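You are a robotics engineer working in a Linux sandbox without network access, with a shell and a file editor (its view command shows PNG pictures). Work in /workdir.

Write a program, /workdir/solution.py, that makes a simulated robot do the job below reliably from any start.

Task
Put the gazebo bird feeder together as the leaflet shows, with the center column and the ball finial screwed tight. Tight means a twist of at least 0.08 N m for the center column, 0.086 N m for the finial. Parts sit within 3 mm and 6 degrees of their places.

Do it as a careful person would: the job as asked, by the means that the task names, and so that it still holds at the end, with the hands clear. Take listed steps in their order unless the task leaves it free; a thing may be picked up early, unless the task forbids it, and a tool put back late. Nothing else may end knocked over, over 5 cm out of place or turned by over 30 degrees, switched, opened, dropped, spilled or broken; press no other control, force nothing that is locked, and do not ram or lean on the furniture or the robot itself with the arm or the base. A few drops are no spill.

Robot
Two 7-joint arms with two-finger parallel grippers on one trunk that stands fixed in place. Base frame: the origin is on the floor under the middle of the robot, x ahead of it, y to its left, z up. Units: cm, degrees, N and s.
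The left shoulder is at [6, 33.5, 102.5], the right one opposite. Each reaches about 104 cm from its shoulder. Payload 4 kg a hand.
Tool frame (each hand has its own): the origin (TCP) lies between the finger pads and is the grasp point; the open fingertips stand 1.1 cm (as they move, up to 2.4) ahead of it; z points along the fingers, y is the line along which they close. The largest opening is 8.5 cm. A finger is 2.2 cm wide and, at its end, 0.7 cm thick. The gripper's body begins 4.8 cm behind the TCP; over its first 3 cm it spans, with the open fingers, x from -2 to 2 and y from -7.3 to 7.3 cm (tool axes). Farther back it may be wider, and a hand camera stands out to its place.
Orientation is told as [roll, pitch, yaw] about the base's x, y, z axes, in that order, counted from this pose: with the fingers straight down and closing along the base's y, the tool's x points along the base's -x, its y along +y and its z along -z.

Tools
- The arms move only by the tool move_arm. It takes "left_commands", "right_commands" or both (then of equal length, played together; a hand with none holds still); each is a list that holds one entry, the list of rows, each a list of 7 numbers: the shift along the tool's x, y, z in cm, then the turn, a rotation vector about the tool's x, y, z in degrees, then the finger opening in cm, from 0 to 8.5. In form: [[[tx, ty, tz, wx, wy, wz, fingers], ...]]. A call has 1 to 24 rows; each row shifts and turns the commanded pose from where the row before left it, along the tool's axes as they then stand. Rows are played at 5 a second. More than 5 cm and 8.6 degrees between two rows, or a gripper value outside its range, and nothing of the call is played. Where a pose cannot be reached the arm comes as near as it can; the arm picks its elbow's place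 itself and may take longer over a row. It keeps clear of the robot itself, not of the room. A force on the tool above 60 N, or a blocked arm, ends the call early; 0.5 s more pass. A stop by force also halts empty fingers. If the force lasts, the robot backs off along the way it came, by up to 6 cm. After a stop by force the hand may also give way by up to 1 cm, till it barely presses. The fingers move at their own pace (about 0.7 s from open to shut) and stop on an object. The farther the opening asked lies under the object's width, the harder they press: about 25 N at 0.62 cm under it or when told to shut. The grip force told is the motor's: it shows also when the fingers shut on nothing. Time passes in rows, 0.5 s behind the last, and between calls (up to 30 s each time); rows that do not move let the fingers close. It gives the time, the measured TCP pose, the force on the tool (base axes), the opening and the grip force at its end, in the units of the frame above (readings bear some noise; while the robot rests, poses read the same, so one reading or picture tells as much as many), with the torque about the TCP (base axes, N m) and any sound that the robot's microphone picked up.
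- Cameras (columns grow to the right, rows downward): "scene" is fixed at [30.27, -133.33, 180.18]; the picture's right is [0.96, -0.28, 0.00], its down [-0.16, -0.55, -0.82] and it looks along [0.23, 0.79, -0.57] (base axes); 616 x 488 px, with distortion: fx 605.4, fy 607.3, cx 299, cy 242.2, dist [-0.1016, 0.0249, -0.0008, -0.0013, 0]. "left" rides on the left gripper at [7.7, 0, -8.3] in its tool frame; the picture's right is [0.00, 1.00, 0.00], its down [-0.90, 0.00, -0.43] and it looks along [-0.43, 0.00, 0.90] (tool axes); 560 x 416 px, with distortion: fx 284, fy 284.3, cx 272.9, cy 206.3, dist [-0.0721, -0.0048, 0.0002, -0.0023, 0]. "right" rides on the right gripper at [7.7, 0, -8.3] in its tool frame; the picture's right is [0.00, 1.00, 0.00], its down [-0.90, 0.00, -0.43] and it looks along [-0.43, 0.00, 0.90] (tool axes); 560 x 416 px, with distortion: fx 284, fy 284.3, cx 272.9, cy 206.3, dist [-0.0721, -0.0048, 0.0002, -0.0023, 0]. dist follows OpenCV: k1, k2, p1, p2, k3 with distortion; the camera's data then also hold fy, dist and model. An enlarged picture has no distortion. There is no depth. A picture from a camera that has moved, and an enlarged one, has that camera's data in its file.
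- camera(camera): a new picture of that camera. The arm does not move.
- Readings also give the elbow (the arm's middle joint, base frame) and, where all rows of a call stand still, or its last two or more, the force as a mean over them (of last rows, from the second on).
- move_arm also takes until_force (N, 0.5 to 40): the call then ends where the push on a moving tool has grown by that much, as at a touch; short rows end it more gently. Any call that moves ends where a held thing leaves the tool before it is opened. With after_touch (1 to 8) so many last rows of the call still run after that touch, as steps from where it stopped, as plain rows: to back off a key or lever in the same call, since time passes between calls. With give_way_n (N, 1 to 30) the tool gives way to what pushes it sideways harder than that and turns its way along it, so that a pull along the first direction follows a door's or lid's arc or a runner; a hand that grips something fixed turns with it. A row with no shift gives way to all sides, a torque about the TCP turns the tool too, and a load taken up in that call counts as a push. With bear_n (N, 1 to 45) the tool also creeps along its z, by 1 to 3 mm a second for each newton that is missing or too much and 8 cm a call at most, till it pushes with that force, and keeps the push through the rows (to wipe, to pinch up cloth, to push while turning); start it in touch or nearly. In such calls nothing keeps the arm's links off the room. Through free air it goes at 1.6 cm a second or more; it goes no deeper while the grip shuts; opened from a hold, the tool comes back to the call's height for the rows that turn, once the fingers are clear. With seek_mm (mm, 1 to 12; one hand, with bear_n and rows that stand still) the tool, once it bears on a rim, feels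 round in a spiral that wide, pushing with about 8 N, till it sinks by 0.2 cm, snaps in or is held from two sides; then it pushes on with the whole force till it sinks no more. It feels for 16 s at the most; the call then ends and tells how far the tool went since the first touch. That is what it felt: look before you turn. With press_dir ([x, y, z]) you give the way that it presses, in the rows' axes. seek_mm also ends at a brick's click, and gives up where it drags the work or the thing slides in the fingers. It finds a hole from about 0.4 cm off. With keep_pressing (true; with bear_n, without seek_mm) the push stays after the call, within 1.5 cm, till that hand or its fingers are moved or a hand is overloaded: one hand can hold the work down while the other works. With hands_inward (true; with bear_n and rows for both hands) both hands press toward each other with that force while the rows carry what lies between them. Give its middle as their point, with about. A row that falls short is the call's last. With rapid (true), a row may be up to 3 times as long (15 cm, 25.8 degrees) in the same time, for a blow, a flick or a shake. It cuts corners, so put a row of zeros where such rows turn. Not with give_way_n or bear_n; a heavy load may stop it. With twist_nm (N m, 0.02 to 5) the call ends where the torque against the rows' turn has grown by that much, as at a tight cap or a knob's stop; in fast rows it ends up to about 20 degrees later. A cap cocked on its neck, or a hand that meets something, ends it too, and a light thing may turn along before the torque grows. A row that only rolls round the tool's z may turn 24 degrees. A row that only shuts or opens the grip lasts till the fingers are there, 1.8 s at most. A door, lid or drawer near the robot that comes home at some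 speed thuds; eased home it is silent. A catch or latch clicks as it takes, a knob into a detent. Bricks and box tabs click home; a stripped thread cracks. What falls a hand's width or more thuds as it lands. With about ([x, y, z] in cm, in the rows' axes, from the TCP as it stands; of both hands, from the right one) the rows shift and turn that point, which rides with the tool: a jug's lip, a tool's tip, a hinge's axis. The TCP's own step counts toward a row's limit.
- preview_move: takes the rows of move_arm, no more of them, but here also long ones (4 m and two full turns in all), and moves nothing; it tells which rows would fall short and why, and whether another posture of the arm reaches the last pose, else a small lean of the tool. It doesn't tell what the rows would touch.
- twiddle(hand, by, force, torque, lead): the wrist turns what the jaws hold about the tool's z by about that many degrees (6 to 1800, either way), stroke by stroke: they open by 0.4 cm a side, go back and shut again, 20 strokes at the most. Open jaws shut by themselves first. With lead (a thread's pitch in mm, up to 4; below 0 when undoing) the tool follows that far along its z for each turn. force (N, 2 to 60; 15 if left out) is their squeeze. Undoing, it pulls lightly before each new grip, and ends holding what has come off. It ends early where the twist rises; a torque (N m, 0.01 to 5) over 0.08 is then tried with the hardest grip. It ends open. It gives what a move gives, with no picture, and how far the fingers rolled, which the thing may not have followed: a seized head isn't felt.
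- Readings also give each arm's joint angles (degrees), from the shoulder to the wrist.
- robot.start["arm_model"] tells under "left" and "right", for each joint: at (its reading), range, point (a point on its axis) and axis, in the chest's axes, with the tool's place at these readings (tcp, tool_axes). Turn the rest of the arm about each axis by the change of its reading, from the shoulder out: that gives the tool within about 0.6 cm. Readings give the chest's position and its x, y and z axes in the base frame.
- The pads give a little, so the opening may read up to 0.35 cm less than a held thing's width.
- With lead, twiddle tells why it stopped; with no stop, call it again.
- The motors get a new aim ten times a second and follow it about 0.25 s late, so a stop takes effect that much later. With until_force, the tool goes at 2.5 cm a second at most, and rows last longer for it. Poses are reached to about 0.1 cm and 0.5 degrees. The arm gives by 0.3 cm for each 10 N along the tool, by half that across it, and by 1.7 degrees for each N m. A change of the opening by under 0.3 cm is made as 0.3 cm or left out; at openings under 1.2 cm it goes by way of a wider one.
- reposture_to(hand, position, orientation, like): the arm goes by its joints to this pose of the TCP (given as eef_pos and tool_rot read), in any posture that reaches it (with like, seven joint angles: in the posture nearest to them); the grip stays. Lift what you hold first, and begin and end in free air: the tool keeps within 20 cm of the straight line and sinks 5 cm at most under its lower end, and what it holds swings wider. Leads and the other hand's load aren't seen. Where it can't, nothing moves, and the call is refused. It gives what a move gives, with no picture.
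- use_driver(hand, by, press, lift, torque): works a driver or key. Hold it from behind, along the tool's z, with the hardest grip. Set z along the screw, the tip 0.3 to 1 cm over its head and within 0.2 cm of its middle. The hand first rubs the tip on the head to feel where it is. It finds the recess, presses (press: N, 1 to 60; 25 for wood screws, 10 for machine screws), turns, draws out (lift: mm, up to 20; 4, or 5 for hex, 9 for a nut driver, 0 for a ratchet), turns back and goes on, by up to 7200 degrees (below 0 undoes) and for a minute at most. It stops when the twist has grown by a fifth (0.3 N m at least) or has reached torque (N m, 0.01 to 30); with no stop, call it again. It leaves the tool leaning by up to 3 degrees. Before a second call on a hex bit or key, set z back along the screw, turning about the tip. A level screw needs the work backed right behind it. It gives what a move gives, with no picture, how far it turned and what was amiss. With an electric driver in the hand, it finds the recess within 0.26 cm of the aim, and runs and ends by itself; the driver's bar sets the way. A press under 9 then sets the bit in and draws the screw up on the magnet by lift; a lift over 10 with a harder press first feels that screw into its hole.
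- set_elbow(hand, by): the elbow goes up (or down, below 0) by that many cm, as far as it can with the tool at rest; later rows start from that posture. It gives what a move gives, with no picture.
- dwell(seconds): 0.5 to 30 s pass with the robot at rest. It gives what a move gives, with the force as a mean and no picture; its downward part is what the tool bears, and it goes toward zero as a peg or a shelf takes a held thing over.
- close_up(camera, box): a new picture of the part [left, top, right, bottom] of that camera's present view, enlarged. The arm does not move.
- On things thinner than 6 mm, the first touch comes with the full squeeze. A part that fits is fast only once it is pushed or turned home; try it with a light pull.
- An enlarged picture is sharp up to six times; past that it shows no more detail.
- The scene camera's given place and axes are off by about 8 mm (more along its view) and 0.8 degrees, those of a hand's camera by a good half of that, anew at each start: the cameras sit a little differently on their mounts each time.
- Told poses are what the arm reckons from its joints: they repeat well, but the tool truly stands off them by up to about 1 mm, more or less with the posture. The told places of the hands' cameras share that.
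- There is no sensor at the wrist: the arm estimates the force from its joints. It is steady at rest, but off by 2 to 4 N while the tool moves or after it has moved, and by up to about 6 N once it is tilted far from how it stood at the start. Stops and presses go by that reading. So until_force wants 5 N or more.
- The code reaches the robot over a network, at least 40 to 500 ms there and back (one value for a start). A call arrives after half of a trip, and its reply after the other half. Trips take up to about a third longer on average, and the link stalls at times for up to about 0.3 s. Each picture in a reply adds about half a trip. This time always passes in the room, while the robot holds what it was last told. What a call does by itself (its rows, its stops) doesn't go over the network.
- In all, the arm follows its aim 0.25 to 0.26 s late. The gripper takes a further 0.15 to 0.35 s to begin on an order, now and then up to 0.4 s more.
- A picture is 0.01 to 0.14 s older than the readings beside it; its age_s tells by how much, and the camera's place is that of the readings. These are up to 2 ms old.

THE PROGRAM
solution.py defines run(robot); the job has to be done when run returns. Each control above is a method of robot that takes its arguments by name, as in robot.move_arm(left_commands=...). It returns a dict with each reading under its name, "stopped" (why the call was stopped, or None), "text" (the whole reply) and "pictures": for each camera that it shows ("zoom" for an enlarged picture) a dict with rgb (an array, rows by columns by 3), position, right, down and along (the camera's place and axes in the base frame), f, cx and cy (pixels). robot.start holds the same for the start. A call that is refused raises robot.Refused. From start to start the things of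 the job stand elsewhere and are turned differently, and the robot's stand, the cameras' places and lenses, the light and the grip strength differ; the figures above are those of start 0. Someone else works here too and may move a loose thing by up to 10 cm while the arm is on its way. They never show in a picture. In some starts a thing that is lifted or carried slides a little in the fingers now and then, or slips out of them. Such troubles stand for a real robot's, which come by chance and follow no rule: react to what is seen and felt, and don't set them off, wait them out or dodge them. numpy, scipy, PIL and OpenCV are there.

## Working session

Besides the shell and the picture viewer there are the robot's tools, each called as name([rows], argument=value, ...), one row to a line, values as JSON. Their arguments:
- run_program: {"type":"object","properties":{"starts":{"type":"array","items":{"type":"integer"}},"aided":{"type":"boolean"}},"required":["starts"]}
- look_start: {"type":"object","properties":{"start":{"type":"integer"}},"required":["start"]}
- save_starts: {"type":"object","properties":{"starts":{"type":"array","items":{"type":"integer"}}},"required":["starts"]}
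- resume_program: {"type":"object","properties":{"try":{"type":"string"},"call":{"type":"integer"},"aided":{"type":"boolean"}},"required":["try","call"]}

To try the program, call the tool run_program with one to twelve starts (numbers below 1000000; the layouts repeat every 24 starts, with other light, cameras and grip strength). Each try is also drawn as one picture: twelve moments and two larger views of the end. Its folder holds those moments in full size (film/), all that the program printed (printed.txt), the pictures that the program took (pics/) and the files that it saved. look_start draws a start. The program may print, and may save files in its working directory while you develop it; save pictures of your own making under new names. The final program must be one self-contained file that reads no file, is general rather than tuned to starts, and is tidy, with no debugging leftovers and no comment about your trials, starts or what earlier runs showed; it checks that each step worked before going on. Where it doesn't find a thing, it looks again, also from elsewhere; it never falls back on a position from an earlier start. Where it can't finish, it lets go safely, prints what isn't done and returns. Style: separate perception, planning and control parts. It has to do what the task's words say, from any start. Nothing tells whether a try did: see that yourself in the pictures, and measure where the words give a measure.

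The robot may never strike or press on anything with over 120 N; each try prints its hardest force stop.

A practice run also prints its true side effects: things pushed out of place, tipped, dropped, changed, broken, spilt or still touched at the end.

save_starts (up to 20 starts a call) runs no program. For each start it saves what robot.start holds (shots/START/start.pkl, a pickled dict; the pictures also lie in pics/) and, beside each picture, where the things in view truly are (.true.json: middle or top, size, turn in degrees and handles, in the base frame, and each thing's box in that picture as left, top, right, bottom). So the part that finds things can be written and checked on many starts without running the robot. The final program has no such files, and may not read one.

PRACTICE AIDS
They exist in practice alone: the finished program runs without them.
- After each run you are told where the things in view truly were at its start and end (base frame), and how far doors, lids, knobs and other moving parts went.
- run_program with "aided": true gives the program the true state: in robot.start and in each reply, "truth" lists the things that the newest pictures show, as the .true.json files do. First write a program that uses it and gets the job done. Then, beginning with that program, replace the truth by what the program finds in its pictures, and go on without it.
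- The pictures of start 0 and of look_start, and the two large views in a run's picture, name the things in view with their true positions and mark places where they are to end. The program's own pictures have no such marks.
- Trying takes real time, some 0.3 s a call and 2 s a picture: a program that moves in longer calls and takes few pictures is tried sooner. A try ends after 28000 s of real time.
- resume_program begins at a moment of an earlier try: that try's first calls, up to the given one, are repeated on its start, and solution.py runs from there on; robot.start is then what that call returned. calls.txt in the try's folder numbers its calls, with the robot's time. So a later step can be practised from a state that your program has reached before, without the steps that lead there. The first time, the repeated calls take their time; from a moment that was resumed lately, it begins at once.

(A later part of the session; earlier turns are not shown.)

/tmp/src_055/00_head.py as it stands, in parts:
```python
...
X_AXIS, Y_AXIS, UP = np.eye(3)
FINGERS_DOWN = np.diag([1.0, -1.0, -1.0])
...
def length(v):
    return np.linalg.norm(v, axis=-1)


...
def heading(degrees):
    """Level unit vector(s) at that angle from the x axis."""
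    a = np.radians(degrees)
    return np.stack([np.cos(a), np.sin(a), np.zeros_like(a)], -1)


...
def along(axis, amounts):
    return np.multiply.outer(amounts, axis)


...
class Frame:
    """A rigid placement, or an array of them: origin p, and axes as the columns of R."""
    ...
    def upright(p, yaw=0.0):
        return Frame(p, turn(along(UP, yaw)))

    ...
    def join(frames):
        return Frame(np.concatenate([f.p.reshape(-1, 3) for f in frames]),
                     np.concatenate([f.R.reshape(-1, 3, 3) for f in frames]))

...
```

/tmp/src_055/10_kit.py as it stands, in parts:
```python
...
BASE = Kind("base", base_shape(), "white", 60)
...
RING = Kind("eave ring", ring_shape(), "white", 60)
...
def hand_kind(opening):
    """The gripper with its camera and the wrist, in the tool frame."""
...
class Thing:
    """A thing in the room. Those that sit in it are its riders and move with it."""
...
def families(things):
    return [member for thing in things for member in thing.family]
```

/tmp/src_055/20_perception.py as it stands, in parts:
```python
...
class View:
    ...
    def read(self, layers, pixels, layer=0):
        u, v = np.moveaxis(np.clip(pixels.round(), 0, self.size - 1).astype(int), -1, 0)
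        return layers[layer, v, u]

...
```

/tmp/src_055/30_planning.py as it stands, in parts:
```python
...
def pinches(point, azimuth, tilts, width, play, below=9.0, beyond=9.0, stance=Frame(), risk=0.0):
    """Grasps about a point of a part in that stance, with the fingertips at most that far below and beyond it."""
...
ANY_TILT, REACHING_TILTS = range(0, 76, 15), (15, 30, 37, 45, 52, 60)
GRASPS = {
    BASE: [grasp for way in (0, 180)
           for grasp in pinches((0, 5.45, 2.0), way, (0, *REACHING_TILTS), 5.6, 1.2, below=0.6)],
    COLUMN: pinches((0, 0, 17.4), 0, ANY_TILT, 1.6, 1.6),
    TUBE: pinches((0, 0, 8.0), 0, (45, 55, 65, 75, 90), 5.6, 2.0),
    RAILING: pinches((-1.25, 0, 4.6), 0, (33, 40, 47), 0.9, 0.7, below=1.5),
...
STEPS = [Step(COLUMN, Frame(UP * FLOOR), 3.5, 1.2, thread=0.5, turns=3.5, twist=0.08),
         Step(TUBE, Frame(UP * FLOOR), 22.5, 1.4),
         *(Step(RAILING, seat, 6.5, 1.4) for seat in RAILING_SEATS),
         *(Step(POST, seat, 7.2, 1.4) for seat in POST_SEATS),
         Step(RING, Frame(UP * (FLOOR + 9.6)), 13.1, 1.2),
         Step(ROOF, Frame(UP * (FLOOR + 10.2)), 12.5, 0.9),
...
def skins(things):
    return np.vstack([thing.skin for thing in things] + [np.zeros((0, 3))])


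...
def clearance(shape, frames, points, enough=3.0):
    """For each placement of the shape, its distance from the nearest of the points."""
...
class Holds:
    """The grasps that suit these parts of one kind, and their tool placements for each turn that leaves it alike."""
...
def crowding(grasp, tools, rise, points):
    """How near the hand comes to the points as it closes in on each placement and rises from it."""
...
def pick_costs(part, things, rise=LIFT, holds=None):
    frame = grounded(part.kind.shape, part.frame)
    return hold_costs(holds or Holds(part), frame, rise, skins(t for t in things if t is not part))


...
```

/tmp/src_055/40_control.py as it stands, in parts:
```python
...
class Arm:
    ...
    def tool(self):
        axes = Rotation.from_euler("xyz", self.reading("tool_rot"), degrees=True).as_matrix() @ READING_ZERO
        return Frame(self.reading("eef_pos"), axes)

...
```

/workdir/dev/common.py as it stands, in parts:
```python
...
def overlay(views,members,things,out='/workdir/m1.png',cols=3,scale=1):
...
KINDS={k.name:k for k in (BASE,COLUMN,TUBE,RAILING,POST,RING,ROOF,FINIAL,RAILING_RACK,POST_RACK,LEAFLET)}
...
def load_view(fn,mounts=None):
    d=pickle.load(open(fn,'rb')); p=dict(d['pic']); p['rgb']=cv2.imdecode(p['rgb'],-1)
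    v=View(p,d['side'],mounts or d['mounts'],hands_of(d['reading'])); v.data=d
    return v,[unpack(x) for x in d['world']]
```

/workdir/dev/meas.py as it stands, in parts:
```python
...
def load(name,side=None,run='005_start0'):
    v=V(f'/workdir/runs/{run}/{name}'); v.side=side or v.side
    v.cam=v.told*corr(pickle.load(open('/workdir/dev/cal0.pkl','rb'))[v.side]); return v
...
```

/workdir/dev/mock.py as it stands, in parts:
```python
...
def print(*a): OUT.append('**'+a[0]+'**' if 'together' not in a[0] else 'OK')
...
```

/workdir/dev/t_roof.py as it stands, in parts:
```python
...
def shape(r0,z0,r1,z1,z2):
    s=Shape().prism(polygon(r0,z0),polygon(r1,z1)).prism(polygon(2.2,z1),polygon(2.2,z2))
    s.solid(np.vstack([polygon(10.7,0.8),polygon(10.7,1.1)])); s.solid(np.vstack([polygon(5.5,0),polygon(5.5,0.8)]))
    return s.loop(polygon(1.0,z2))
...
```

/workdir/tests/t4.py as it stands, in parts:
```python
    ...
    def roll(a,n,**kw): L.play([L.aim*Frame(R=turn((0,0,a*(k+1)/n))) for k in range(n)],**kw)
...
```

```bash
cd /workdir && sed -n '918,1125p' runs/054_start176/log.txt | grep -v 'look \|confirm\|set_elbow' | cut -c1-170 | awk 'NR<22 || NR>44' | head -120
```

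```text
  INSPECT post [-0.046, -0.049, 0.089] [ 0.1  0.4 -0. ]
# fit_part post | call 674 real 1346
# approach left post [58.06 33.16 74.68] yaw -98.0 lean [ 0. -0.] pick 67/30.0/0.0 place [64.67  0.04 84.18] 37/30.0/0.1 cost 0.8 | call 674 real 1347
676    l 5r [55.55 10.03 95.58] 21/6.8/2.6 F [ 1. -0. -1.] Tz 0.38 g 3.04 0 q [ 33  34   8  76   2  67 -48] t 1353.6  
677    l 6r [56.02 19.9  92.67] 44/18.5/3.8 F [ 2.  0. -1.] Tz 0.37 g 3.04 0 q [ 38  33  20  90  10  55 -70] t 1355.4  
678    l 6r [56.62 29.72 89.68] 67/30.0/-0.3 F [ 1. -1. -0.] Tz 0.4 g 3.04 0 q [ 43  38  33  97  14  47 -92] t 1357.2  
  track post rack [56.03 33.42 74.08] yaw -98.0 lean [ 0. -0.] moved [ 0.05 -0.03  0.  ] [ 0.  0. -0.] sup ['1.00/68'] 
681    l 9r [57.46 31.77 85.85] 67/29.6/0.0 F [ 1. -1. -0.] Tz 0.45 g 3.04 0 q [ 36  40  27  98  19  42 -96] t 1361.1  
682    l 4r [57.96 32.61 84.27] 67/30.3/0.2 F [ 1. -1. -0.] Tz 0.4 g 3.04 0 q [ 35  42  27  99  19  40 -96] t 1362.5  
683    l 2r [57.97 32.86 83.75] 67/30.4/0.2 F [ 2. -0.  0.] Tz 0.41 g 3.04 0 q [ 35  43  27  99  19  39 -96] t 1363.5  
684    l 1r [57.98 32.86 83.76] 67/29.9/0.4 F [ 2. -0. -0.] Tz 0.39 g 1.6 40 q [ 34  43  27  98  19  39 -96] t 1364.9  
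685    l 7r [57.96 32.86 87.32] 67/29.9/0.4 F [ 1. -1. -2.] Tz 0.38 g 1.6 40 q [ 34  39  27  97  19  44 -94] t 1366.9  
686    l 11r [64.93 23.27 88.51] 53/30.0/0.1 F [ 1.  0. -1.] Tz 0.29 g 1.6 40 q [ 36  44  22  83  19  48 -86] t 1372.3  
687    l 12r [70.82 13.17 94.43] 45/29.8/0.3 F [ 0. -1. -3.] Tz 0.42 g 1.6 40 q [ 37  50  18  56  16  66 -77] t 1375.3  
688    l 11r [ 67.91   3.03 100.12] 38/30.2/0.0 F [ 1.  0. -2.] Tz 0.25 g 1.6 39 q [ 44  50  16  46  17  76 -75] t 1378.1  
689    l 9r [64.68  0.09 91.35] 38/30.2/0.0 F [ 2. -0. -1.] Tz 0.37 g 1.6 40 q [ 49  52  15  58  19  66 -85] t 1380.5  
# insert | call 689 real 1371
  track base [62.07  6.88 73.97] yaw -7.8 lean [ 0.1 -0.1] moved [-0.07  0.01  0.  ] [ 0.  0. -0.] sup ['0.83/755', '0.86/1039'] 
  track post [65.06  0.38 82.29] yaw -127.4 lean [-0.6 -0.5] moved [0.1  0.08 0.02] [ 0.3 -0.4  0. ] sup ['0.80/10', '0.43/42'] 
692    l 1r [64.99  0.2  91.01] 37/32.0/0.3 F [ 1. -0. -1.] Tz 0.53 g 1.56 40 q [ 50  53  16  58  20  64 -86] t 1383.9  
693    l 2r [64.85  0.17 90.36] 38/32.9/0.6 F [ 2. -1.  0.] Tz 0.55 g 1.56 40 q [ 50  54  17  58  21  64 -87] t 1384.9  
717    l 12r [71.88  5.54 96.79] 54/22.3/-5.7 F [ 1. -0. -1.] Tz 0.42 g 1.56 39 q [ 37  57  18  34   6  82 -83] t 1446.5  
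718    l 7r [67.1   1.15 94.19] 46/28.3/-2.3 F [ 1.  1. -1.] Tz 0.34 g 1.56 40 q [ 47  55  20  47  12  74 -84] t 1448.5  
719    l 5r [64.92  0.24 91.08] 40/32.7/0.0 F [ 1. -1. -0.] Tz 0.4 g 1.56 39 q [ 52  54  20  57  18  66 -86] t 1450.2  
# insert | call 720 real 1441
  track base [62.03  6.9  73.99] yaw -7.8 lean [ 0.1 -0.1] moved [-0.02  0.    0.02] [ 0.   0.  -0.1] sup ['0.85/722', '0.86/1030'] 
  track post [65.07  0.26 82.41] yaw -125.3 lean [-0.9 -0.4] moved [ 0.16  0.06 -0.03] [ 0.5 -0.7  0. ] sup ['0.60/10', '0.91/43'] 
723    l 2r [64.79  0.3  90.36] 40/31.8/0.2 F [ 1. -1. -1.] Tz 0.3 g 1.56 40 q [ 44  53   3  57  32  68 -94] t 1454.1  
724    l 9r [64.79  0.21 86.03] 40/31.4/0.7 F [ 1. -0. -1.] Tz 0.47 g 1.56 40 q [ 44  56   3  59  32  65 -96] t 1456.6  
  track base [62.07  6.88 74.  ] yaw -7.8 lean [ 0.1 -0.1] moved [ 0.04 -0.03  0.01] [ 0.  0. -0.] sup ['0.89/677', '0.86/807'] 
  track post [64.73  0.24 77.34] yaw -125.4 lean [ 0.1 -0.4] moved [ 0.05  0.03 -0.  ] [ 0.3 -0.3 -0. ] sup ['0.50/10', '0.95/43'] 
727    l 1r [64.79  0.19 85.81] 40/31.4/0.7 F [ 0. -1. -1.] Tz 0.5 g 1.56 40 q [ 44  57   3  59  32  64 -96] t 1458.8  
728    l 5r [64.87  0.11 85.78] 40/31.4/0.5 F [ 0. -1.  2.] Tz 0.36 g 1.56 40 q [ 44  57   3  58  32  64 -96] t 1460.4  
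729    l 15r [64.88  0.09 85.78] 40/31.4/0.7 F [ 0.  0. -1.] Tz 0.28 g 1.56 40 q [ 44  57   3  58  32  65 -96] t 1462.0 stopped in row 5 (left hand): FORCE 
  TRY post [ 0.04 -0.08  1.9 ] 2.4 [ 0.  -0.3] False
730    l 5r [64.93  0.19 86.46] 40/31.4/0.6 F [ 2. -0. -3.] Tz 0.3 g 1.56 40 q [ 44  56   3  58  32  65 -95] t 1463.6  
  track base [62.08  6.87 74.  ] yaw -7.8 lean [ 0.1 -0.1] moved [ 0.01 -0.01  0.  ] [ 0.  0. -0.] sup ['0.85/695', '0.86/826'] 
  track post [64.88  0.22 77.77] yaw -125.4 lean [ 0.1 -0.3] moved [0.   0.01 0.  ] [ 0.  0. -0.] sup ['0.50/10', '0.98/43'] 
733    l 5r [64.8   0.21 85.84] 40/30.8/0.3 F [ 0. -0. -1.] Tz 0.36 g 1.56 40 q [ 44  56   3  59  31  64 -96] t 1466.6  
734    l 5r [64.94  0.16 85.79] 40/30.7/0.3 F [-1. -1.  4.] Tz 0.34 g 1.56 40 q [ 44  56   3  58  31  64 -95] t 1468.2  
735    l 15r [64.94  0.18 85.79] 40/30.8/0.3 F [ 0. -1. -1.] Tz 0.24 g 1.56 40 q [ 44  56   3  59  31  64 -95] t 1469.8 stopped in row 5 (left hand): FORCE 
  TRY post [ 0.06 -0.07  1.91] 2.5 [0.2 0.4] False
736    l 5r [64.92  0.24 86.49] 40/30.8/0.2 F [ 0. -1. -2.] Tz 0.31 g 1.56 40 q [ 44  56   3  59  31  65 -95] t 1471.4  
  track base [62.09  6.86 74.02] yaw -7.8 lean [ 0.1 -0.1] moved [ 0.   -0.01  0.01] [0. 0. 0.] sup ['0.87/694', '0.87/834'] 
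  track post [64.8   0.13 77.79] yaw -125.4 lean [0.4 0.5] moved [-0.04 -0.03 -0.  ] [-0.1  0.1  0. ] sup ['0.40/10', '0.98/44'] 
739    l 5r [64.96  0.2  85.81] 40/31.4/0.7 F [ 0. -1. -1.] Tz 0.47 g 1.56 40 q [ 44  57   4  58  31  65 -95] t 1474.5  
740    l 5r [64.98  0.17 85.78] 40/31.5/0.7 F [-1. -0.  4.] Tz 0.45 g 1.56 40 q [ 44  57   4  58  31  65 -95] t 1476.2  
741    l 15r [64.97  0.16 85.78] 40/31.4/0.7 F [ 0. -0. -0.] Tz 0.45 g 1.56 40 q [ 44  57   4  58  31  65 -95] t 1477.8 stopped in row 5 (left hand): FORCE 
  TRY post [ 0.06 -0.01  1.88] 2.4 [ 0.2 -0.2] False
742    l 5r [64.95  0.17 86.48] 40/31.4/0.6 F [ 1. -0. -3.] Tz 0.21 g 1.56 40 q [ 44  56   4  58  31  65 -95] t 1479.4  
  track base [62.07  6.87 74.01] yaw -7.8 lean [ 0.1 -0.1] moved [-0.02  0.01 -0.  ] [ 0.  0. -0.] sup ['0.84/696', '0.87/833'] 
  track post [64.86  0.17 77.81] yaw -125.4 lean [ 0.3 -0.2] moved [0.   0.   0.02] [-0.   0.1  0. ] sup ['0.40/10', '0.91/43'] 
745    l 5r [64.81  0.25 85.81] 40/31.8/0.3 F [ 1. -0. -1.] Tz 0.35 g 1.56 39 q [ 45  56   4  59  31  64 -96] t 1482.6  
746    l 5r [64.79  0.23 85.78] 40/32.0/0.3 F [1. 1. 3.] Tz 0.37 g 1.56 40 q [ 45  56   4  59  32  64 -96] t 1484.2  
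747    l 15r [64.75  0.17 85.78] 40/32.0/0.4 F [ 1. -0. -1.] Tz 0.39 g 1.56 40 q [ 45  57   5  59  31  64 -96] t 1485.9 stopped in row 5 (left hand): FORCE 
  TRY post [-0.04  0.01  1.91] 2.6 [-0.3 -0.5] False
748    l 5r [64.77  0.16 86.46] 40/31.5/0.4 F [ 1. -0. -2.] Tz 0.31 g 1.56 40 q [ 45  56   4  58  31  65 -95] t 1487.5  
  track base [62.08  6.87 74.02] yaw -7.8 lean [ 0.1 -0.1] moved [ 0.01 -0.    0.  ] [0. 0. 0.] sup ['0.89/693', '0.87/822'] 
  track post [64.72  0.16 77.8 ] yaw -125.2 lean [ 0.  -0.2] moved [0.01 0.01 0.01] [ 0.1 -0.1 -0. ] sup ['0.40/10', '0.93/43'] 
751    l 5r [64.8   0.32 85.84] 40/31.5/0.5 F [ 2. -1. -1.] Tz 0.61 g 1.56 40 q [ 45  56   4  59  31  64 -96] t 1490.7  
752    l 5r [64.94  0.2  85.74] 40/31.6/0.5 F [1. 1. 3.] Tz 0.5 g 1.56 40 q [ 45  57   4  58  31  64 -96] t 1492.2  
753    l 15r [64.93  0.2  85.74] 40/31.5/0.5 F [ 2. -0. -2.] Tz 0.44 g 1.56 40 q [ 45  57   4  58  31  64 -96] t 1493.9 stopped in row 5 (left hand): FORCE 
  TRY post [0.06 0.02 1.88] 2.6 [ 0.  -0.2] False
754    l 5r [64.93  0.19 86.48] 40/31.5/0.5 F [ 1.  0. -2.] Tz 0.2 g 1.56 40 q [ 45  56   4  58  31  65 -95] t 1495.5  
  track base [62.07  6.87 74.01] yaw -7.8 lean [ 0.1 -0.1] moved [-0.01 -0.   -0.01] [ 0.  0. -0.] sup ['0.85/696', '0.86/828'] 
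  track post [64.88  0.2  77.83] yaw -125.2 lean [ 0.1 -0.3] moved [ 0.01 -0.    0.01] [-0.  0.  0.] sup ['0.40/10', '0.93/43'] 
757    l 5r [64.93  0.2  85.77] 40/31.4/0.0 F [ 2. -0. -2.] Tz 0.31 g 1.56 39 q [ 45  56   5  59  31  63 -96] t 1498.5  
758    l 5r [64.8   0.15 85.79] 40/31.7/-0.3 F [2. 0. 2.] Tz 0.38 g 1.56 40 q [ 45  56   5  60  31  63 -96] t 1500.1  
759    l 15r [64.78  0.14 85.79] 40/31.4/0.0 F [ 2. -0. -1.] Tz 0.37 g 1.56 40 q [ 45  56   5  59  31  63 -96] t 1501.7 stopped in row 5 (left hand): FORCE 
  TRY post [-0.01 -0.12  1.94] 2.6 [-0.3  0.2] False
760    l 5r [64.77  0.14 86.5 ] 40/31.4/0.0 F [ 0. -1. -3.] Tz 0.28 g 1.56 40 q [ 45  56   5  59  31  64 -96] t 1503.3  
  track base [62.09  6.88 74.02] yaw -7.8 lean [ 0.1 -0.1] moved [0.02 0.01 0.01] [0. 0. 0.] sup ['0.88/702', '0.84/823'] 
  track post [64.77  0.08 77.83] yaw -125.2 lean [-0.2  0.1] moved [ 0.01  0.01 -0.02] [ 0.1 -0.1 -0. ] sup ['0.40/10', '0.98/43'] 
763    l 5r [64.93  0.29 85.77] 40/31.1/0.4 F [ 0. -3. -1.] Tz 0.55 g 1.56 40 q [ 44  56   4  59  30  64 -95] t 1506.4  
764    l 5r [65.02  0.3  85.76] 40/31.0/0.3 F [-1. -3.  2.] Tz 0.49 g 1.56 39 q [ 44  56   4  59  30  64 -95] t 1508.0  
765    l 15r [65.12  0.35 85.77] 40/31.2/0.4 F [-0. -3. -2.] Tz 0.63 g 1.56 40 q [ 44  57   5  58  30  64 -95] t 1509.6 stopped in row 5 (left hand): FORCE 
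  TRY post [0.22 0.14 1.9 ] 2.6 [0.1 0. ] False
766    l 5r [65.12  0.35 86.46] 40/31.3/0.4 F [ 1. -1. -3.] Tz 0.31 g 1.56 40 q [ 44  56   5  58  30  65 -94] t 1511.2  
  track base [62.09  6.88 74.02] yaw -7.8 lean [ 0.1 -0.1] moved [ 0. -0.  0.] [ 0.  0. -0.] sup ['0.86/686', '0.86/840'] 
  track post [64.95  0.25 77.78] yaw -125.2 lean [0.9 0.4] moved [-0.11 -0.09 -0.01] [-0.5  0.7  0. ] sup ['0.60/10', '0.93/43'] 
769    l 5r [64.82  0.42 85.92] 40/31.9/0.3 F [ 2. -0. -2.] Tz 0.48 g 1.56 39 q [ 45  56   5  60  31  63 -96] t 1514.4  
770    l 5r [64.84  0.4  85.77] 40/32.0/0.3 F [0. 0. 3.] Tz 0.55 g 1.56 39 q [ 45  56   5  60  31  63 -96] t 1516.0  
771    l 15r [64.84  0.39 85.77] 40/32.0/0.3 F [ 1. -1. -1.] Tz 0.41 g 1.56 40 q [ 45  56   5  60  31  63 -96] t 1517.5 stopped in row 4 (left hand): FORCE 
  TRY post [-0.07  0.13  1.88] 2.7 [0.1 0.1] False
772    l 5r [64.82  0.44 86.47] 40/32.0/0.3 F [ 2. -2. -3.] Tz 0.56 g 1.56 40 q [ 45  56   5  59  31  64 -95] t 1519.1  
  track base [62.09  6.88 74.02] yaw -7.8 lean [ 0.1 -0.1] moved [ 0.    0.   -0.01] [0. 0. 0.] sup ['0.88/686', '0.86/828'] 
  track post [64.75  0.38 77.81] yaw -125.2 lean [0.2 0.1] moved [ 0.   -0.    0.02] [-0.  0.  0.] sup ['0.50/10', '0.98/43'] 
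775    l 5r [64.77  0.31 85.82] 40/32.5/0.2 F [ 2. -2. -1.] Tz 0.72 g 1.56 39 q [ 46  56   6  60  31  63 -96] t 1522.1  
776    l 5r [64.73  0.31 85.78] 40/32.6/-0.1 F [ 2. -2.  2.] Tz 0.55 g 1.56 40 q [ 46  56   6  60  31  62 -97] t 1523.7  
777    l 15r [64.73  0.3  85.78] 40/32.4/0.2 F [ 1. -1. -1.] Tz 0.71 g 1.56 40 q [ 46  56   6  60  31  63 -96] t 1525.2 stopped in row 4 (left hand): FORCE 
  TRY post [-0.11  0.05  1.91] 2.5 [-0.2 -0.1] False
778    l 5r [64.67  0.32 86.47] 40/32.5/0.2 F [ 1. -2. -2.] Tz 0.28 g 1.56 40 q [ 46  56   6  60  31  64 -96] t 1526.8  
  track base [62.06  6.87 74.01] yaw -7.8 lean [ 0.1 -0.1] moved [-0.03 -0.01 -0.01] [0. 0. 0.] sup ['0.89/693', '0.86/819'] 
  track post [64.67  0.29 77.79] yaw -125.2 lean [-0.1 -0.1] moved [-0.   -0.01 -0.01] [-0.   0.1  0. ] sup ['0.36/11', '0.98/43'] 
781    l 5r [64.67  0.16 85.81] 40/32.5/0.2 F [ 1. -0. -0.] Tz 0.4 g 1.56 39 q [ 46  56   6  60  31  63 -96] t 1529.8  
782    l 5r [64.67  0.13 85.77] 40/32.2/0.6 F [-0. -0.  4.] Tz 0.41 g 1.56 40 q [ 46  57   6  59  30  64 -96] t 1531.4  
783    l 15r [64.68  0.12 85.77] 40/32.2/0.5 F [ 1. -1. -0.] Tz 0.39 g 1.56 40 q [ 46  57   6  59  30  64 -96] t 1533.1 stopped in row 5 (left hand): FORCE 
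  TRY post [-0.17 -0.12  1.9 ] 2.5 [ 0.2 -0.1] False
784    l 5r [64.65  0.12 86.47] 40/32.2/0.5 F [ 0.  0. -2.] Tz 0.21 g 1.56 40 q [ 46  56   6  59  30  64 -95] t 1534.7  
  track base [62.08  6.87 74.01] yaw -7.8 lean [ 0.1 -0.1] moved [ 0.02 -0.01  0.  ] [ 0.  0. -0.] sup ['0.89/710', '0.87/817'] 
  track post [64.59  0.12 77.79] yaw -125.3 lean [ 0.3 -0.3] moved [ 0.01  0.01 -0.01] [ 0.1 -0.1 -0. ] sup ['0.60/10', '1.00/43'] 
787    l 5r [64.85  0.07 85.83] 40/32.2/0.5 F [-0. -1. -0.] Tz 0.34 g 1.56 40 q [ 46  57   6  58  30  64 -96] t 1537.8  
788    l 5r [64.87  0.06 85.77] 40/32.3/0.6 F [-1. -0.  4.] Tz 0.39 g 1.56 40 q [ 46  57   6  58  30  64 -96] t 1539.3  
789    l 15r [64.86  0.06 85.77] 40/32.3/0.4 F [ 0. -1. -0.] Tz 0.38 g 1.56 40 q [ 46  57   6  59  30  64 -96] t 1540.9 stopped in row 5 (left hand): FORCE 
  TRY post [ 0.03 -0.13  1.89] 2.7 [ 0.  -0.2] False
790    l 5r [64.97  0.04 86.43] 40/32.3/0.4 F [ 0. -1. -3.] Tz 0.41 g 1.56 39 q [ 46  56   6  58  30  65 -95] t 1542.5  
  track base [62.08  6.85 74.02] yaw -7.8 lean [ 0.1 -0.1] moved [-0.   -0.02  0.  ] [ 0.  0. -0.] sup ['0.87/685', '0.87/824'] 
  track post [64.87  0.01 77.77] yaw -125.1 lean [ 0.5 -0. ] moved [-0.06 -0.03  0.02] [-0.2  0.4  0. ] sup ['0.40/10', '0.91/43'] 
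793    l 5r [64.91  0.12 85.81] 40/32.3/0.4 F [ 0. -1. -2.] Tz 0.39 g 1.56 40 q [ 46  57   6  59  30  64 -96] t 1545.4  
794    l 5r [65.1   0.15 85.75] 40/32.3/-0.1 F [-1. -1.  2.] Tz 0.54 g 1.56 40 q [ 46  57   6  59  30  63 -96] t 1547.0  
795    l 15r [65.11  0.15 85.75] 40/32.3/-0.1 F [ 0. -1. -2.] Tz 0.46 g 1.56 40 q [ 46  57   6  59  30  63 -96] t 1548.6 stopped in row 5 (left hand): FORCE 
  TRY post [ 0.26 -0.09  1.9 ] 2.7 [-0.   0.5] False
796    l 5r [65.07  0.15 86.41] 40/32.3/-0.1 F [ 0. -1. -2.] Tz 0.26 g 1.56 40 q [ 46  56   6  59  30  64 -95] t 1550.2  
!!! MISHAP the post does not go into its seat | call 796
# recover | call 796 real 1573
797    l 11r [ 65.06   0.08 104.05] 40/32.3/-0.1 F [ 1. -1. -2.] Tz 0.33 g 1.56 40 q [ 45  50   6  39  27  86 -82] t 1553.0  
798    l 6r [ 66.66   4.11 100.72] 40/24.1/-7.9 F [ 1. -2. -1.] Tz 0.45 g 1.56 39 q [ 36  42   2  57  21  68 -82] t 1556.7  
799    l 9r [69.69 11.58 95.89] 60/11.7/-12.2 F [ 1. -1. -2.] Tz 0.35 g 1.56 40 q [ 24  44   1  59  10  64 -87] t 1559.3  
800    l 12r [74.08 19.67 87.01] 79/-2.0/-12.5 F [ 1. -2. -1.] Tz 0.36 g 1.56 40 q [  9  52  -2  58   0  57 -89] t 1562.4  
801    l 10r [72.99 30.3  85.89] 98/-14.5/-7.9 F [ 1. -1. -1.] Tz 0.16 g 1.56 40 q [ -7  52  -6  62 -11  58 -88] t 1565.0  
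```

```bash
cd /workdir && cat > dev/t_self.py <<'EOF'
exec(open('/workdir/dev/common.py').read())
def ang(f):
    a,r,p=Rotation.from_matrix(f.R@FINGERS_DOWN).as_euler('ZXY',degrees=True); return f'{a:.0f}/{-p:.0f}/{r:.0f}'
def dense(shape):
    pts=[]
    for piece in shape.pieces:
        for tri in piece.points[piece.simplices]:
            n=int(length(tri-np.roll(tri,1,0)).max()/0.15)+1
            i,j=np.mgrid[0:n+1,0:n+1].reshape(2,-1); m=i+j<=n
            pts.append(np.c_[i[m],j[m],n-i[m]-j[m]]/n@tri)
    return np.vstack(pts)
for kind,gs in GRASPS.items():
    if kind is BASE: continue
    pts=dense(kind.shape); pts=pts[np.unique((pts/0.1).round(),axis=0,return_index=True)[1]]
    out=[]
    for g in gs[::2]:
        fr=g.tool*Frame(along(-UP,np.arange(0,7,0.25)))
        c=clearance(hand_kind(g.opening).shape,fr,pts,1.5)
        out.append(f'{g.tool.p[0]:.1f},{ang(g.tool)}:{c.min():.2f}')
    print(kind.name,' '.join(out))
EOF
python3 dev/t_self.py; grep -h 'approach.*eave ring' runs/05[345]*/log.txt | sed 's/.*eave ring//' | cut -c1-140; grep -n 'find base\|confirm base\|track base' runs/055_start183/log.txt | head -5 | cut -c1-150;  grep -n 'find base\|confirm base\|track base' runs/053_start173/log.txt | head -5 | cut -c1-150
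```

```text
center column 0.0,-0/-0/0:0.80 -0.1,-0/15/0:0.80 -0.2,-0/30/0:0.80 -0.4,-0/45/0:0.80 -0.4,-0/60/0:0.80 -0.5,-0/75/0:0.80
seed tube -0.1,-0/45/0:1.00 -0.1,-0/55/0:1.00 -0.1,-0/65/0:1.00 -0.1,-0/75/0:1.00 -0.1,-0/90/0:1.00
railing -2.0,-0/33/0:0.35 -2.1,-0/40/0:0.35 -2.2,-0/47/0:0.35
post 0.0,-0/-0/0:0.70 -0.1,-0/15/0:0.70 -0.2,-0/30/0:0.70 -0.4,-0/45/0:0.70 -0.4,-0/60/0:0.70 -0.5,-0/75/0:0.70
eave ring -0.5,-0/15/0:0.56 -1.1,-0/30/0:0.56 -1.4,-0/37/0:0.56 -1.7,-0/45/0:0.56 -2.0,-0/52/0:0.32 -2.4,-0/60/0:0.03 -1.6,-0/15/0:0.49 -2.2,-0/30/0:0.28 -2.5,-0/37/0:0.19 -2.8,-0/45/0:0.00 -3.1,-0/52/0:-0.18 -3.5,-0/60/0:-0.40 0.5,180/15/0:0.56 1.1,180/30/0:0.56 1.4,180/37/0:0.56 1.7,180/45/0:0.56 2.0,180/52/0:0.33 2.4,180/60/0:0.03 1.6,180/15/0:0.47 2.2,180/30/0:0.28 2.5,180/37/0:0.17 2.8,180/45/0:0.01 3.1,180/52/0:-0.18 3.5,180/60/0:-0.39
roof 0.0,-0/-0/0:0.60 -0.3,-0/15/0:0.51 -0.7,-0/30/0:0.49 -1.0,-0/37/0:0.45 -1.2,-0/45/0:0.44 -1.4,-0/52/0:0.45 -1.6,-0/60/0:0.42
finial 0.0,-0/-0/0:0.83 -0.2,-0/15/0:0.85 -0.4,-0/30/0:0.74 -0.5,-0/45/0:0.68 -0.4,-0/60/0:0.84 -0.4,-0/75/0:0.92
 [ 71.56 -40.93  74.03] yaw -2.7 lean [ 0. -0.] pick 57/30.0/0.0 place [57.23  0.94 87.44] 99/30.0/-0.0 cost 1.0 | call 657 real 1340
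 [ 79.68 -32.73  73.95] yaw 49.4 lean [0. 0.] pick 49/30.0/0.0 place [61.48  9.83 87.42] 4/30.0/-0.0 cost 1.2 | call 799 real 1783
 [ 76.88 -27.24  74.01] yaw 36.6 lean [-0.  0.] pick -23/30.0/-0.0 place [67.82  4.9  87.47] 6/30.0/-0.0 cost 1.8 | call 684 real 1396
 [ 67.91 -48.46  73.99] yaw 45.4 lean [ 0. -0.] pick 45/37.0/0.0 place [61.13 -6.17 87.39] -38/37.0/-0.0 cost 1.1 | call 687 real 1355
 [ 76.91 -32.48  73.99] yaw 49.2 lean [0. 0.] pick 49/37.0/-0.0 place [63.55  5.83 87.38] -12/37.0/-0.0 cost 1.3 | call 643 real 1242
 [ 77.86 -33.58  74.01] yaw 40.7 lean [0. 0.] pick 41/37.0/0.0 place [58.78 -9.04 87.41] -22/37.0/-0.0 cost 1.5 | call 761 real 1557
 [ 69.42 -38.5   74.06] yaw 41.4 lean [0. 0.] pick 41/30.0/0.0 place [59.05 -9.14 87.47] -22/30.0/-0.0 cost 1.4 | call 804 real 1621
 [ 69.24 -39.24  73.97] yaw 40.6 lean [0. 0.] pick 41/30.0/-0.0 place [59.05 -9.15 87.49] -22/30.0/-0.0 cost 1.4 | call 876 real 1778
 [ 78.66 -26.44  73.97] yaw -6.2 lean [ 0. -0.] pick 54/45.0/0.0 place [69.5  -3.09 87.27] 66/45.1/-0.1 cost 1.5 | call 667 real 1260
 [ 73.89 -31.27  73.93] yaw 32.6 lean [-0.  0.] pick 93/30.0/-0.0 place [57.9  -2.43 87.42] 96/30.0/-0.0 cost 1.5 | call 752 real 1531
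 [ 72.41 -24.33  74.01] yaw 55.3 lean [-0.  0.] pick 55/37.0/-0.0 place [64.6   4.45 87.3 ] -16/37.0/0.0 cost 1.1 | call 602 real 1212
 [ 78.76 -29.16  73.99] yaw 17.5 lean [-0. -0.] pick 77/30.0/-0.0 place [59.29  4.4  87.51] 75/29.9/0.1 cost 1.1 | call 605 real 1262
 [ 81.29 -30.26  74.06] yaw 39.9 lean [ 0. -0.] pick 40/45.0/0.0 place [58.49  1.07 87.4 ] -8/44.8/0.1 cost 1.7 | call 858 real 1690
 [ 78.37 -41.76  74.01] yaw 67.8 lean [0. 0.] pick 68/37.0/-0.0 place [ 66.82 -12.43  87.34] 79/37.0/0.0 cost 1.1 | call 635 real 1288
 [ 78.07 -29.47  73.91] yaw 0.2 lean [ 0. -0.] pick 60/37.0/0.0 place [59.51 12.81 87.37] -5/37.0/0.1 cost 1.0 | call 618 real 1243
 [ 77.59 -33.88  74.08] yaw 23.3 lean [-0.  0.] pick -37/30.0/0.0 place [60.61  7.13 87.53] -3/30.1/0.0 cost 1.0 | call 616 real 1262
 [ 78.44 -36.3   74.04] yaw 19.4 lean [ 0. -0.] pick -41/45.0/-0.0 place [61.33  7.87 87.4 ] -15/45.0/-0.0 cost 0.9 | call 613 real 1211
 [ 96.4  -26.66  74.02] yaw -0.3 lean [ 0. -0.] pick -0/37.0/0.0 place [57.98 -4.42 87.47] -22/37.1/-0.0 cost 3.5 | call 634 real 1309
 [ 78.41 -20.68  74.04] yaw 13.5 lean [-0.  0.] pick 74/30.0/-0.0 place [62.19  7.6  87.56] -6/30.0/-0.0 cost 1.4 | call 605 real 1338
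 [ 75.05 -10.95  74.63] yaw 4.6 lean [ 3.4 -2.5] pick 4/11.8/2.8 place [61.42 -4.82 87.52] -6/15.0/-0.0 cost 2.0 | call 715 real 1591
 [ 62.2  -37.31  74.07] yaw 68.8 lean [0. 0.] pick -111/-30.0/-0.0 place [55.09  0.86 87.63] -82/-30.0/0.1 cost 1.2 | call 680 real 1503
 [ 75.23 -31.45  74.01] yaw 22.9 lean [ 0. -0.] pick -37/45.0/0.0 place [61.74 12.4  87.3 ] -10/45.1/0.1 cost 1.2 | call 622 real 1356
 [ 81.4  -26.59  73.99] yaw 24.7 lean [0. 0.] pick -35/52.0/-0.0 place [61.4  12.5  87.22] -10/52.1/0.1 cost 1.1 | call 697 real 1510
 [ 82.34 -26.96  74.  ] yaw 24.7 lean [ 0. -0.] pick -35/52.0/-0.0 place [61.41 12.52 87.23] -10/52.1/0.1 cost 1.2 | call 734 real 1563
 [ 82.43 -26.38  74.  ] yaw 34.7 lean [0. 0.] pick -25/45.0/-0.0 place [61.71 12.45 87.37] -10/45.0/0.1 cost 1.4 | call 771 real 1605
 [ 76.78 -25.63  74.05] yaw -20.0 lean [0. 0.] pick 40/45.0/0.0 place [70.95  0.14 87.37] 68/45.0/-0.1 cost 1.6 | call 627 real 1430
 [ 75.33 -35.61  74.02] yaw -0.7 lean [-0.  0.] pick 59/30.0/-0.0 place [57.4  -7.   87.47] 88/30.0/-0.0 cost 0.9 | call 643 real 1419
 [ 79.05 -28.49  74.07] yaw 20.9 lean [-0.  0.] pick -39/45.0/-0.0 place [62.78 13.95 87.4 ] -7/45.0/-0.0 cost 1.1 | call 654 real 1533
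 [ 76.65 -31.37  74.11] yaw 14.2 lean [-0.  0.] pick 74/37.0/-0.0 place [57.75  0.11 87.52] 96/37.0/-0.0 cost 1.0 | call 816 real 1856
38:  confirm base [73.53  5.   74.38] yaw 54.4 lean [ 0. -0.] 0.66/2932 
39:  find base [73.53  5.   74.38] yaw 54.4 lean [ 0. -0.] 0.6540687776642833 
49:  confirm base [73.72  4.71 74.14] yaw 53.9 lean [-0.  0.] 0.85/2947 
50:  find base [73.72  4.71 74.14] yaw 53.9 lean [-0.  0.] 0.8509485094850948 
63:  confirm base [73.73  4.7  74.09] yaw 53.9 lean [-0.  0.] 0.85/2951 
38:  confirm base [71.92  4.93 73.66] yaw -1.0 lean [0. 0.] 0.63/2923 
39:  find base [71.92  4.93 73.66] yaw -1.0 lean [0. 0.] 0.6239754098360657 
49:  confirm base [71.75  5.06 73.87] yaw -0.7 lean [-0.  0.] 0.86/2913 
50:  find base [71.75  5.06 73.87] yaw -0.7 lean [-0.  0.] 0.8577793008910213 
63:  confirm base [71.75  5.06 73.91] yaw -0.7 lean [-0.  0.] 0.86/2912 
```

```bash
cd /workdir && cat > dev/t_ringreach.py <<'EOF'
exec(open('/workdir/dev/common.py').read())
old=GRASPS[RING]
def mk(margin,extra):
    return [g for way in (0,180) for tilt in REACHING_TILTS for ahead in extra for g in pinches(heading(way)*(max(-1.1,1.2*np.tan(np.radians(tilt))-1.95+margin)+ahead)+(0,6.235,0.9),way,[tilt],2.77,1.1,below=0.7)]
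for name,gs in (('old',old),('new',mk(0.3,(0,1.1))),('new1',mk(0.3,(0,))),('new.15',mk(0.15,(0,)))):
    GRASPS[RING]=gs; print(name,len(gs))
    for y in (-10,-27,-45):
        row=[]
        for x in (92,94,96,97,98,99,100,101,102,104):
            c=[pick_costs(Thing(RING,Frame.upright((x,y,74),yaw)),[]).min() for yaw in range(0,60,6)]
            row.append('%d'%np.isfinite(c).sum())
        print(y,' '.join(row))
    # placing on the gazebo
    for yaw in (0,):
        site=Frame.upright((64,5,74),yaw); built=[Thing(BASE,site)]+[Thing(s.kind,site*s.seat) for s in STEPS[:14]]
        h=Holds(Thing(RING,Frame())); t=site*STEPS[14].seat*h.tools
        print(np.array([crowding(g,t[i][:1],13.1,skins(built))[0] for i,g in enumerate(gs)])[::2][:len(gs)//4])
EOF
python3 dev/t_ringreach.py; python3 - <<'EOF'
import pickle,numpy as np
W=pickle.load(open('/workdir/dev/worlds.pkl','rb'))
it=W.items() if isinstance(W,dict) else enumerate(W)
for k,w in it: print(k,[(x[0][:4],np.round(x[1][:2]).astype(int).tolist()) for x in w if x[0] in('eave ring','roof','base','finial','seed tube')])
EOF
```

```text
old 48
-10 10 10 10 10 7 8 7 5 5 4
-27 10 10 10 10 10 8 9 7 6 4
-45 10 10 10 10 9 9 8 7 7 4
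[ inf 1.23 1.46 1.56 1.61 1.61 1.65 0.56 0.57 0.57 0.57 0.48]
new 48
-10 10 10 9 7 6 6 4 4 4 0
-27 10 10 10 10 10 8 6 6 6 4
-45 10 10 10 10 8 7 6 7 5 3
[1.65  inf 0.59 1.19 0.65 1.08 0.8  1.41 1.52 1.33 1.35 1.84]
new1 24
-10 10 10 9 7 6 6 4 4 4 0
-27 10 10 10 10 10 8 6 6 6 4
-45 10 10 10 10 8 7 6 6 5 3
[1.65 0.59 0.65 0.8  1.52 1.35]
new.15 24
-10 10 10 9 7 7 6 4 4 4 0
-27 10 10 10 10 10 8 6 7 6 4
-45 10 10 10 10 9 7 7 6 5 4
[1.65 0.56 0.57 0.68 1.16 1.59]
18 [('base', [74, 15]), ('roof', [75, 47]), ('eave', [82, -29]), ('seed', [69, -4]), ('fini', [55, 14])]
13 [('base', [70, 4]), ('roof', [78, 29]), ('eave', [96, -26]), ('seed', [79, -15]), ('fini', [52, 5])]
10 [('base', [72, 9]), ('roof', [81, 48]), ('eave', [78, -30]), ('seed', [78, -14]), ('fini', [75, 23])]
9 [('base', [80, -5]), ('roof', [69, 32]), ('eave', [79, -42]), ('seed', [74, -22]), ('fini', [61, -11])]
7 [('base', [73, 7]), ('roof', [89, 40]), ('eave', [79, -29]), ('seed', [74, -14]), ('fini', [55, -2])]
6 [('base', [75, 11]), ('roof', [78, 45]), ('eave', [73, -24]), ('seed', [70, -7]), ('fini', [72, 25])]
4 [('base', [73, 0]), ('roof', [77, 28]), ('eave', [78, -27]), ('seed', [55, 8]), ('fini', [59, -1])]
2 [('base', [71, 5]), ('roof', [80, 30]), ('eave', [77, -32]), ('seed', [73, -13]), ('fini', [55, 7])]
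0 [('base', [75, -1]), ('roof', [73, 36]), ('eave', [77, -27]), ('seed', [74, 13]), ('fini', [53, 1])]
3 [('base', [68, 0]), ('roof', [76, 24]), ('eave', [78, -34]), ('seed', [84, -18]), ('fini', [51, -4])]
1 [('base', [76, -10]), ('roof', [76, 20]), ('eave', [68, -48]), ('seed', [70, -34]), ('fini', [55, -3])]
11 [('base', [74, 8]), ('roof', [77, 37]), ('eave', [78, -34]), ('seed', [77, -8]), ('fini', [56, 5])]
8 [('base', [69, 10]), ('roof', [75, 50]), ('eave', [82, -30]), ('seed', [71, -10]), ('fini', [65, 31])]
5 [('base', [72, 5]), ('roof', [84, 36]), ('eave', [74, -31]), ('seed', [78, -15]), ('fini', [56, 3])]
15 [('base', [74, 5]), ('roof', [76, 32]), ('eave', [62, -37]), ('seed', [80, -11]), ('fini', [54, 13])]
14 [('base', [72, 4]), ('roof', [78, 36]), ('eave', [79, -21]), ('seed', [86, 5]), ('fini', [61, 4])]
12 [('base', [68, 4]), ('roof', [78, 39]), ('eave', [78, -36]), ('seed', [85, -2]), ('fini', [86, 8])]
19 [('base', [77, -3]), ('roof', [78, 36]), ('eave', [75, -36]), ('seed', [75, -19]), ('fini', [61, 7])]
17 [('base', [73, 9]), ('roof', [88, 37]), ('eave', [77, -26]), ('seed', [66, -9]), ('fini', [56, 1])]
16 [('base', [77, 10]), ('roof', [73, 38]), ('eave', [75, -32]), ('seed', [70, -9]), ('fini', [55, 10])]
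23 [('base', [76, 12]), ('roof', [77, 37]), ('eave', [77, -31]), ('seed', [72, -10]), ('fini', [57, 11])]
22 [('base', [66, 6]), ('roof', [82, 38]), ('eave', [80, -33]), ('seed', [71, -10]), ('fini', [88, 4])]
20 [('base', [75, 4]), ('roof', [77, 31]), ('eave', [72, -41]), ('seed', [71, -15]), ('fini', [59, 4])]
```

```bash
cd /workdir && grep -h 'approach.* base ' runs/05[0-5]*/log.txt | sed 's/.*pick //' | cut -d/ -f2 | sort | uniq -c; for r in 055_start183 053_start173; do grep -n 'find base\|confirm base\|track base\|approach.* base\|MISHAP' runs/$r/log.txt | sed -n '6,13p' | cut -c1-170; done; grep -B8 -A1 'did not close on the eave' runs/053_start171/log.txt | cut -c1-170; grep -A60 'did not close on the eave' runs/053_start171/log.txt | grep 'eave' | cut -c1-170
```

```text
      2 -0.0
      3 0.0
     18 15.0
      8 30.0
64:  find base [73.73  4.7  74.09] yaw 53.9 lean [-0.  0.] 0.851150202976996 
107:# approach left base [73.73  4.7  74.09] yaw 53.9 lean [-0.  0.] pick -66/15.0/0.0 place [56.28  4.28 77.66] -81/15.0/0.0 cost 0.0 | call 60 real 418
113:  track base [73.74  4.72 74.08] yaw 53.9 lean [-0.  0.] moved [ 0.01  0.01 -0.  ] [ 0. -0.  0.] sup ['0.97/348'] 
118:!!! MISHAP the left hand's fingers met something | call 69
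153:  confirm base [73.68  4.65 74.09] yaw 52.6 lean [-0.  0.] 0.03/2952 
160:  confirm base [64.99  6.31 74.07] yaw 51.8 lean [-0. -0.] 0.86/3105 
161:  find base [64.99  6.31 74.07] yaw 51.8 lean [-0. -0.] 0.8565916398713826 
163:# approach left base [64.99  6.31 74.07] yaw 51.8 lean [-0. -0.] pick 52/0.0/-0.0 place [57.72  8.67 77.42] 37/-0.0/0.0 cost 0.0 | call 100 real 482
64:  find base [71.75  5.06 73.91] yaw -0.7 lean [-0.  0.] 0.8573877271169009 
102:# approach left base [71.75  5.06 73.91] yaw -0.7 lean [-0.  0.] pick -61/15.0/-0.0 place [56.28  3.07 77.48] -86/15.0/-0.0 cost 0.0 | call 55 real 362
112:  track base [71.69  5.01 73.89] yaw -0.7 lean [-0. -0.] moved [-0.06 -0.05 -0.02] [ 0. -0.  0.] sup ['0.98/347'] 
117:!!! MISHAP the left hand's fingers met something | call 68
149:  confirm base [71.64  4.99 73.88] yaw -1.6 lean [-0.  0.] 0.04/2919 
156:  confirm base [73.44 -0.97 73.92] yaw 2.5 lean [0. 0.] 0.85/2863 
157:  find base [73.44 -0.97 73.92] yaw 2.5 lean [0. 0.] 0.8500697350069735 
201:# approach right base [73.44 -0.97 73.92] yaw 2.5 lean [0. 0.] pick 63/15.0/0.0 place [57.98  0.85 77.49] 88/15.0/0.0 cost 0.0 | call 134 real 510
765    r 7r [ 70.89 -28.94  86.1 ] 69/34.0/-0.5 F [ 0.  0. -1.] Tz 0.18 g 3.95 0 q [-20  54 -17  70 -25  54  94] t 1522.1  
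766    r 7r [ 76.94 -42.63  82.46] 41/37.1/-0.1 F [-2.  0. -0.] Tz 0.0 g 3.95 0 q [-27  58 -12  68 -34  41  86] t 1524.8  
767    look r 414.4
  track eave ring [ 77.78 -33.68  73.97] yaw 40.9 lean [0. 0.] moved [-0.08 -0.1  -0.04] [ 0.  -0.   0.2] sup ['1.00/241'] 
768    r 10r [ 78.72 -41.17  78.57] 41/37.1/-0.1 F [-0.  1.  1.] Tz 0.15 g 3.95 0 q [-25  63 -13  66 -34  39  86] t 1528.5  
769    r 4r [ 79.73 -40.2   77.19] 41/37.0/-0.1 F [-2. -0.  0.] Tz 0.07 g 3.95 0 q [-24  65 -13  64 -34  38  86] t 1529.9  
770    r 2r [ 80.02 -39.96  76.64] 41/37.1/-0.1 F [ 0. -1.  1.] Tz 0.27 g 3.95 0 q [-23  66 -13  63 -34  38  86] t 1530.9  
771    r 1r [ 80.03 -39.97  76.69] 41/36.6/-0.1 F [-1. -2. -0.] Tz 0.18 g 1.75 0 q [-23  65 -12  62 -34  38  85] t 1532.0  
!!! MISHAP the fingers did not close on the eave ring | call 771
# recover | call 771 real 1570
!!! MISHAP the fingers did not close on the eave ring | call 771
  confirm eave ring [ 77.81 -33.77  73.97] yaw 41.9 lean [0. 0.] 0.01/998 
  confirm eave ring [ 69.42 -38.5   74.06] yaw 41.4 lean [0. 0.] 0.80/762 
  find eave ring [ 69.42 -38.5   74.06] yaw 41.4 lean [0. 0.] 0.7900912646675359 
# fit_part eave ring | call 804 real 1620
# approach right eave ring [ 69.42 -38.5   74.06] yaw 41.4 lean [0. 0.] pick 41/30.0/0.0 place [59.05 -9.14 87.47] -22/30.0/-0.0 cost 1.4 | call 804 real 1621
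  track eave ring [ 69.34 -38.62  74.02] yaw 41.4 lean [0. 0.] moved [-0.08 -0.12 -0.05] [-0. -0. -0.] sup ['1.00/235'] 
!!! MISHAP the eave ring slipped out of the fingers | call 815
```

```bash
cd /workdir && sed -n '435,497p;547,552p' runs/055_start186/log.txt | grep -v '^[0-9]' | cut -c1-200; cat > dev/t_v.py <<'EOF'
exec(open('/workdir/dev/common.py').read())
run=sys.argv[1]; kind=KINDS[sys.argv[2]]; vs=[]
for n in sys.argv[3:]:
    v,w=load_view(f'/workdir/runs/{run}/v{int(n):04d}.pkl'); things=families(w); mem=[t for t in w if t.kind is kind]
    overlay([v],mem,things,out=f'/tmp/o{n}.png'); vs.append(Image.open(f'/tmp/o{n}.png'))
W=max(m.width for m in vs);H=max(m.height for m in vs); cols=min(3,len(vs))
o=Image.new('RGB',(W*cols,H*((len(vs)+cols-1)//cols)))
for i,m in enumerate(vs): o.paste(m,((i%cols)*W,(i//cols)*H))
o.save('/workdir/m1.png')
EOF
ls runs/055_start186/v03[1-9]*.pkl runs/055_start186/v040*.pkl | xargs -n1 basename | tr '\n' ' '
```

```text
# put_down | call 316 real 1014
  track railing [ 65.78 -44.75  79.78] yaw -97.8 lean [-0.2 57.3] moved [ 0.01 -0.   -0.02] [ 0.2  0.  -0. ] sup ['0.97/37', '0.25/32'] 
# fit_part railing | call 325 real 1038
# set_aside railing [ 65.67 -44.77  76.3 ] yaw 50.9 lean [ 0.  57.3] | call 325 real 1039
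# approach right railing [ 65.67 -44.77  76.3 ] yaw 50.9 lean [ 0.  57.3] pick -90/-0.0/0.0 place [ 65.67 -42.87  78.97] -90/-0.0/0.0 cost 5.3 | call 325 real 1043
  track railing [ 65.66 -44.81  76.3 ] yaw 174.1 lean [ 0.1 57.3] moved [-0.01 -0.04  0.  ] [ 0.   0.  -0.1] sup ['1.00/87'] 
  track railing [ 65.68 -46.76  79.78] yaw -89.3 lean [-0.1 57.3] moved [ 0.02  0.04 -0.03] [ 0.2 -0.   0. ] sup ['0.98/41', '0.35/49'] 
# set_aside railing [ 65.67 -46.77  76.3 ] yaw 77.0 lean [ 0.  57.3] | call 339 real 1067
# approach right railing [ 65.67 -46.77  76.3 ] yaw 77.0 lean [ 0.  57.3] pick -90/-0.0/0.0 place [ 65.67 -44.87  78.97] -90/-0.0/0.0 cost 5.3 | call 339 real 1074
  track railing [ 65.78 -46.76  76.3 ] yaw 177.5 lean [-0.2 57.3] moved [0.11 0.01 0.  ] [0.  0.  0.2] sup ['1.00/96'] 
  track railing [ 65.64 -48.74  79.93] yaw 95.9 lean [ 0.3 57.3] moved [0.04 0.06 0.29] [1.4 0.1 0. ] sup ['0.97/38', '0.57/44'] 
# approach right railing [ 65.67 -48.77  76.3 ] yaw 76.5 lean [ 0.  57.3] pick 90/-25.0/0.0 place [62.69 20.99 79.87] -13/65.0/-0.0 cost 5.3 | call 353 real 1099
  track railing [ 65.74 -48.79  76.3 ] yaw 177.8 lean [ 0.8 57.3] moved [ 0.07 -0.03  0.  ] [ 0.   0.  -0.8] sup ['0.75/112'] 
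!!! MISHAP the right hand has no clear way | call 365
# insert | call 403 real 1318
  track base [64.41 14.13 73.98] yaw 46.9 lean [-0.  0.] moved [-0.   -0.06  0.01] [ 0. -0.  0.] sup ['0.90/234', '0.88/318'] 
  track railing [65.75 20.34 81.69] yaw -13.1 lean [-0.1 -0.4] moved [-0.06  0.01 -0.02] [ 0.   0.1 -0. ] sup ['0.48/42', '0.08/49'] 
!!! MISHAP the railing sits too badly in the fingers | call 405
v0311.pkl v0321.pkl v0322.pkl v0328.pkl v0335.pkl v0336.pkl v0341.pkl v0348.pkl v0349.pkl v0360.pkl v0383.pkl v0385.pkl v0387.pkl v0404.pkl v0405.pkl 
```

```bash
cd /workdir && python3 dev/t_v.py 055_start186 railing 328 360 404 405 && python3 -c "
from PIL import Image; print(Image.open('/workdir/m1.png').size)"
```

```text
(1680, 828)
```

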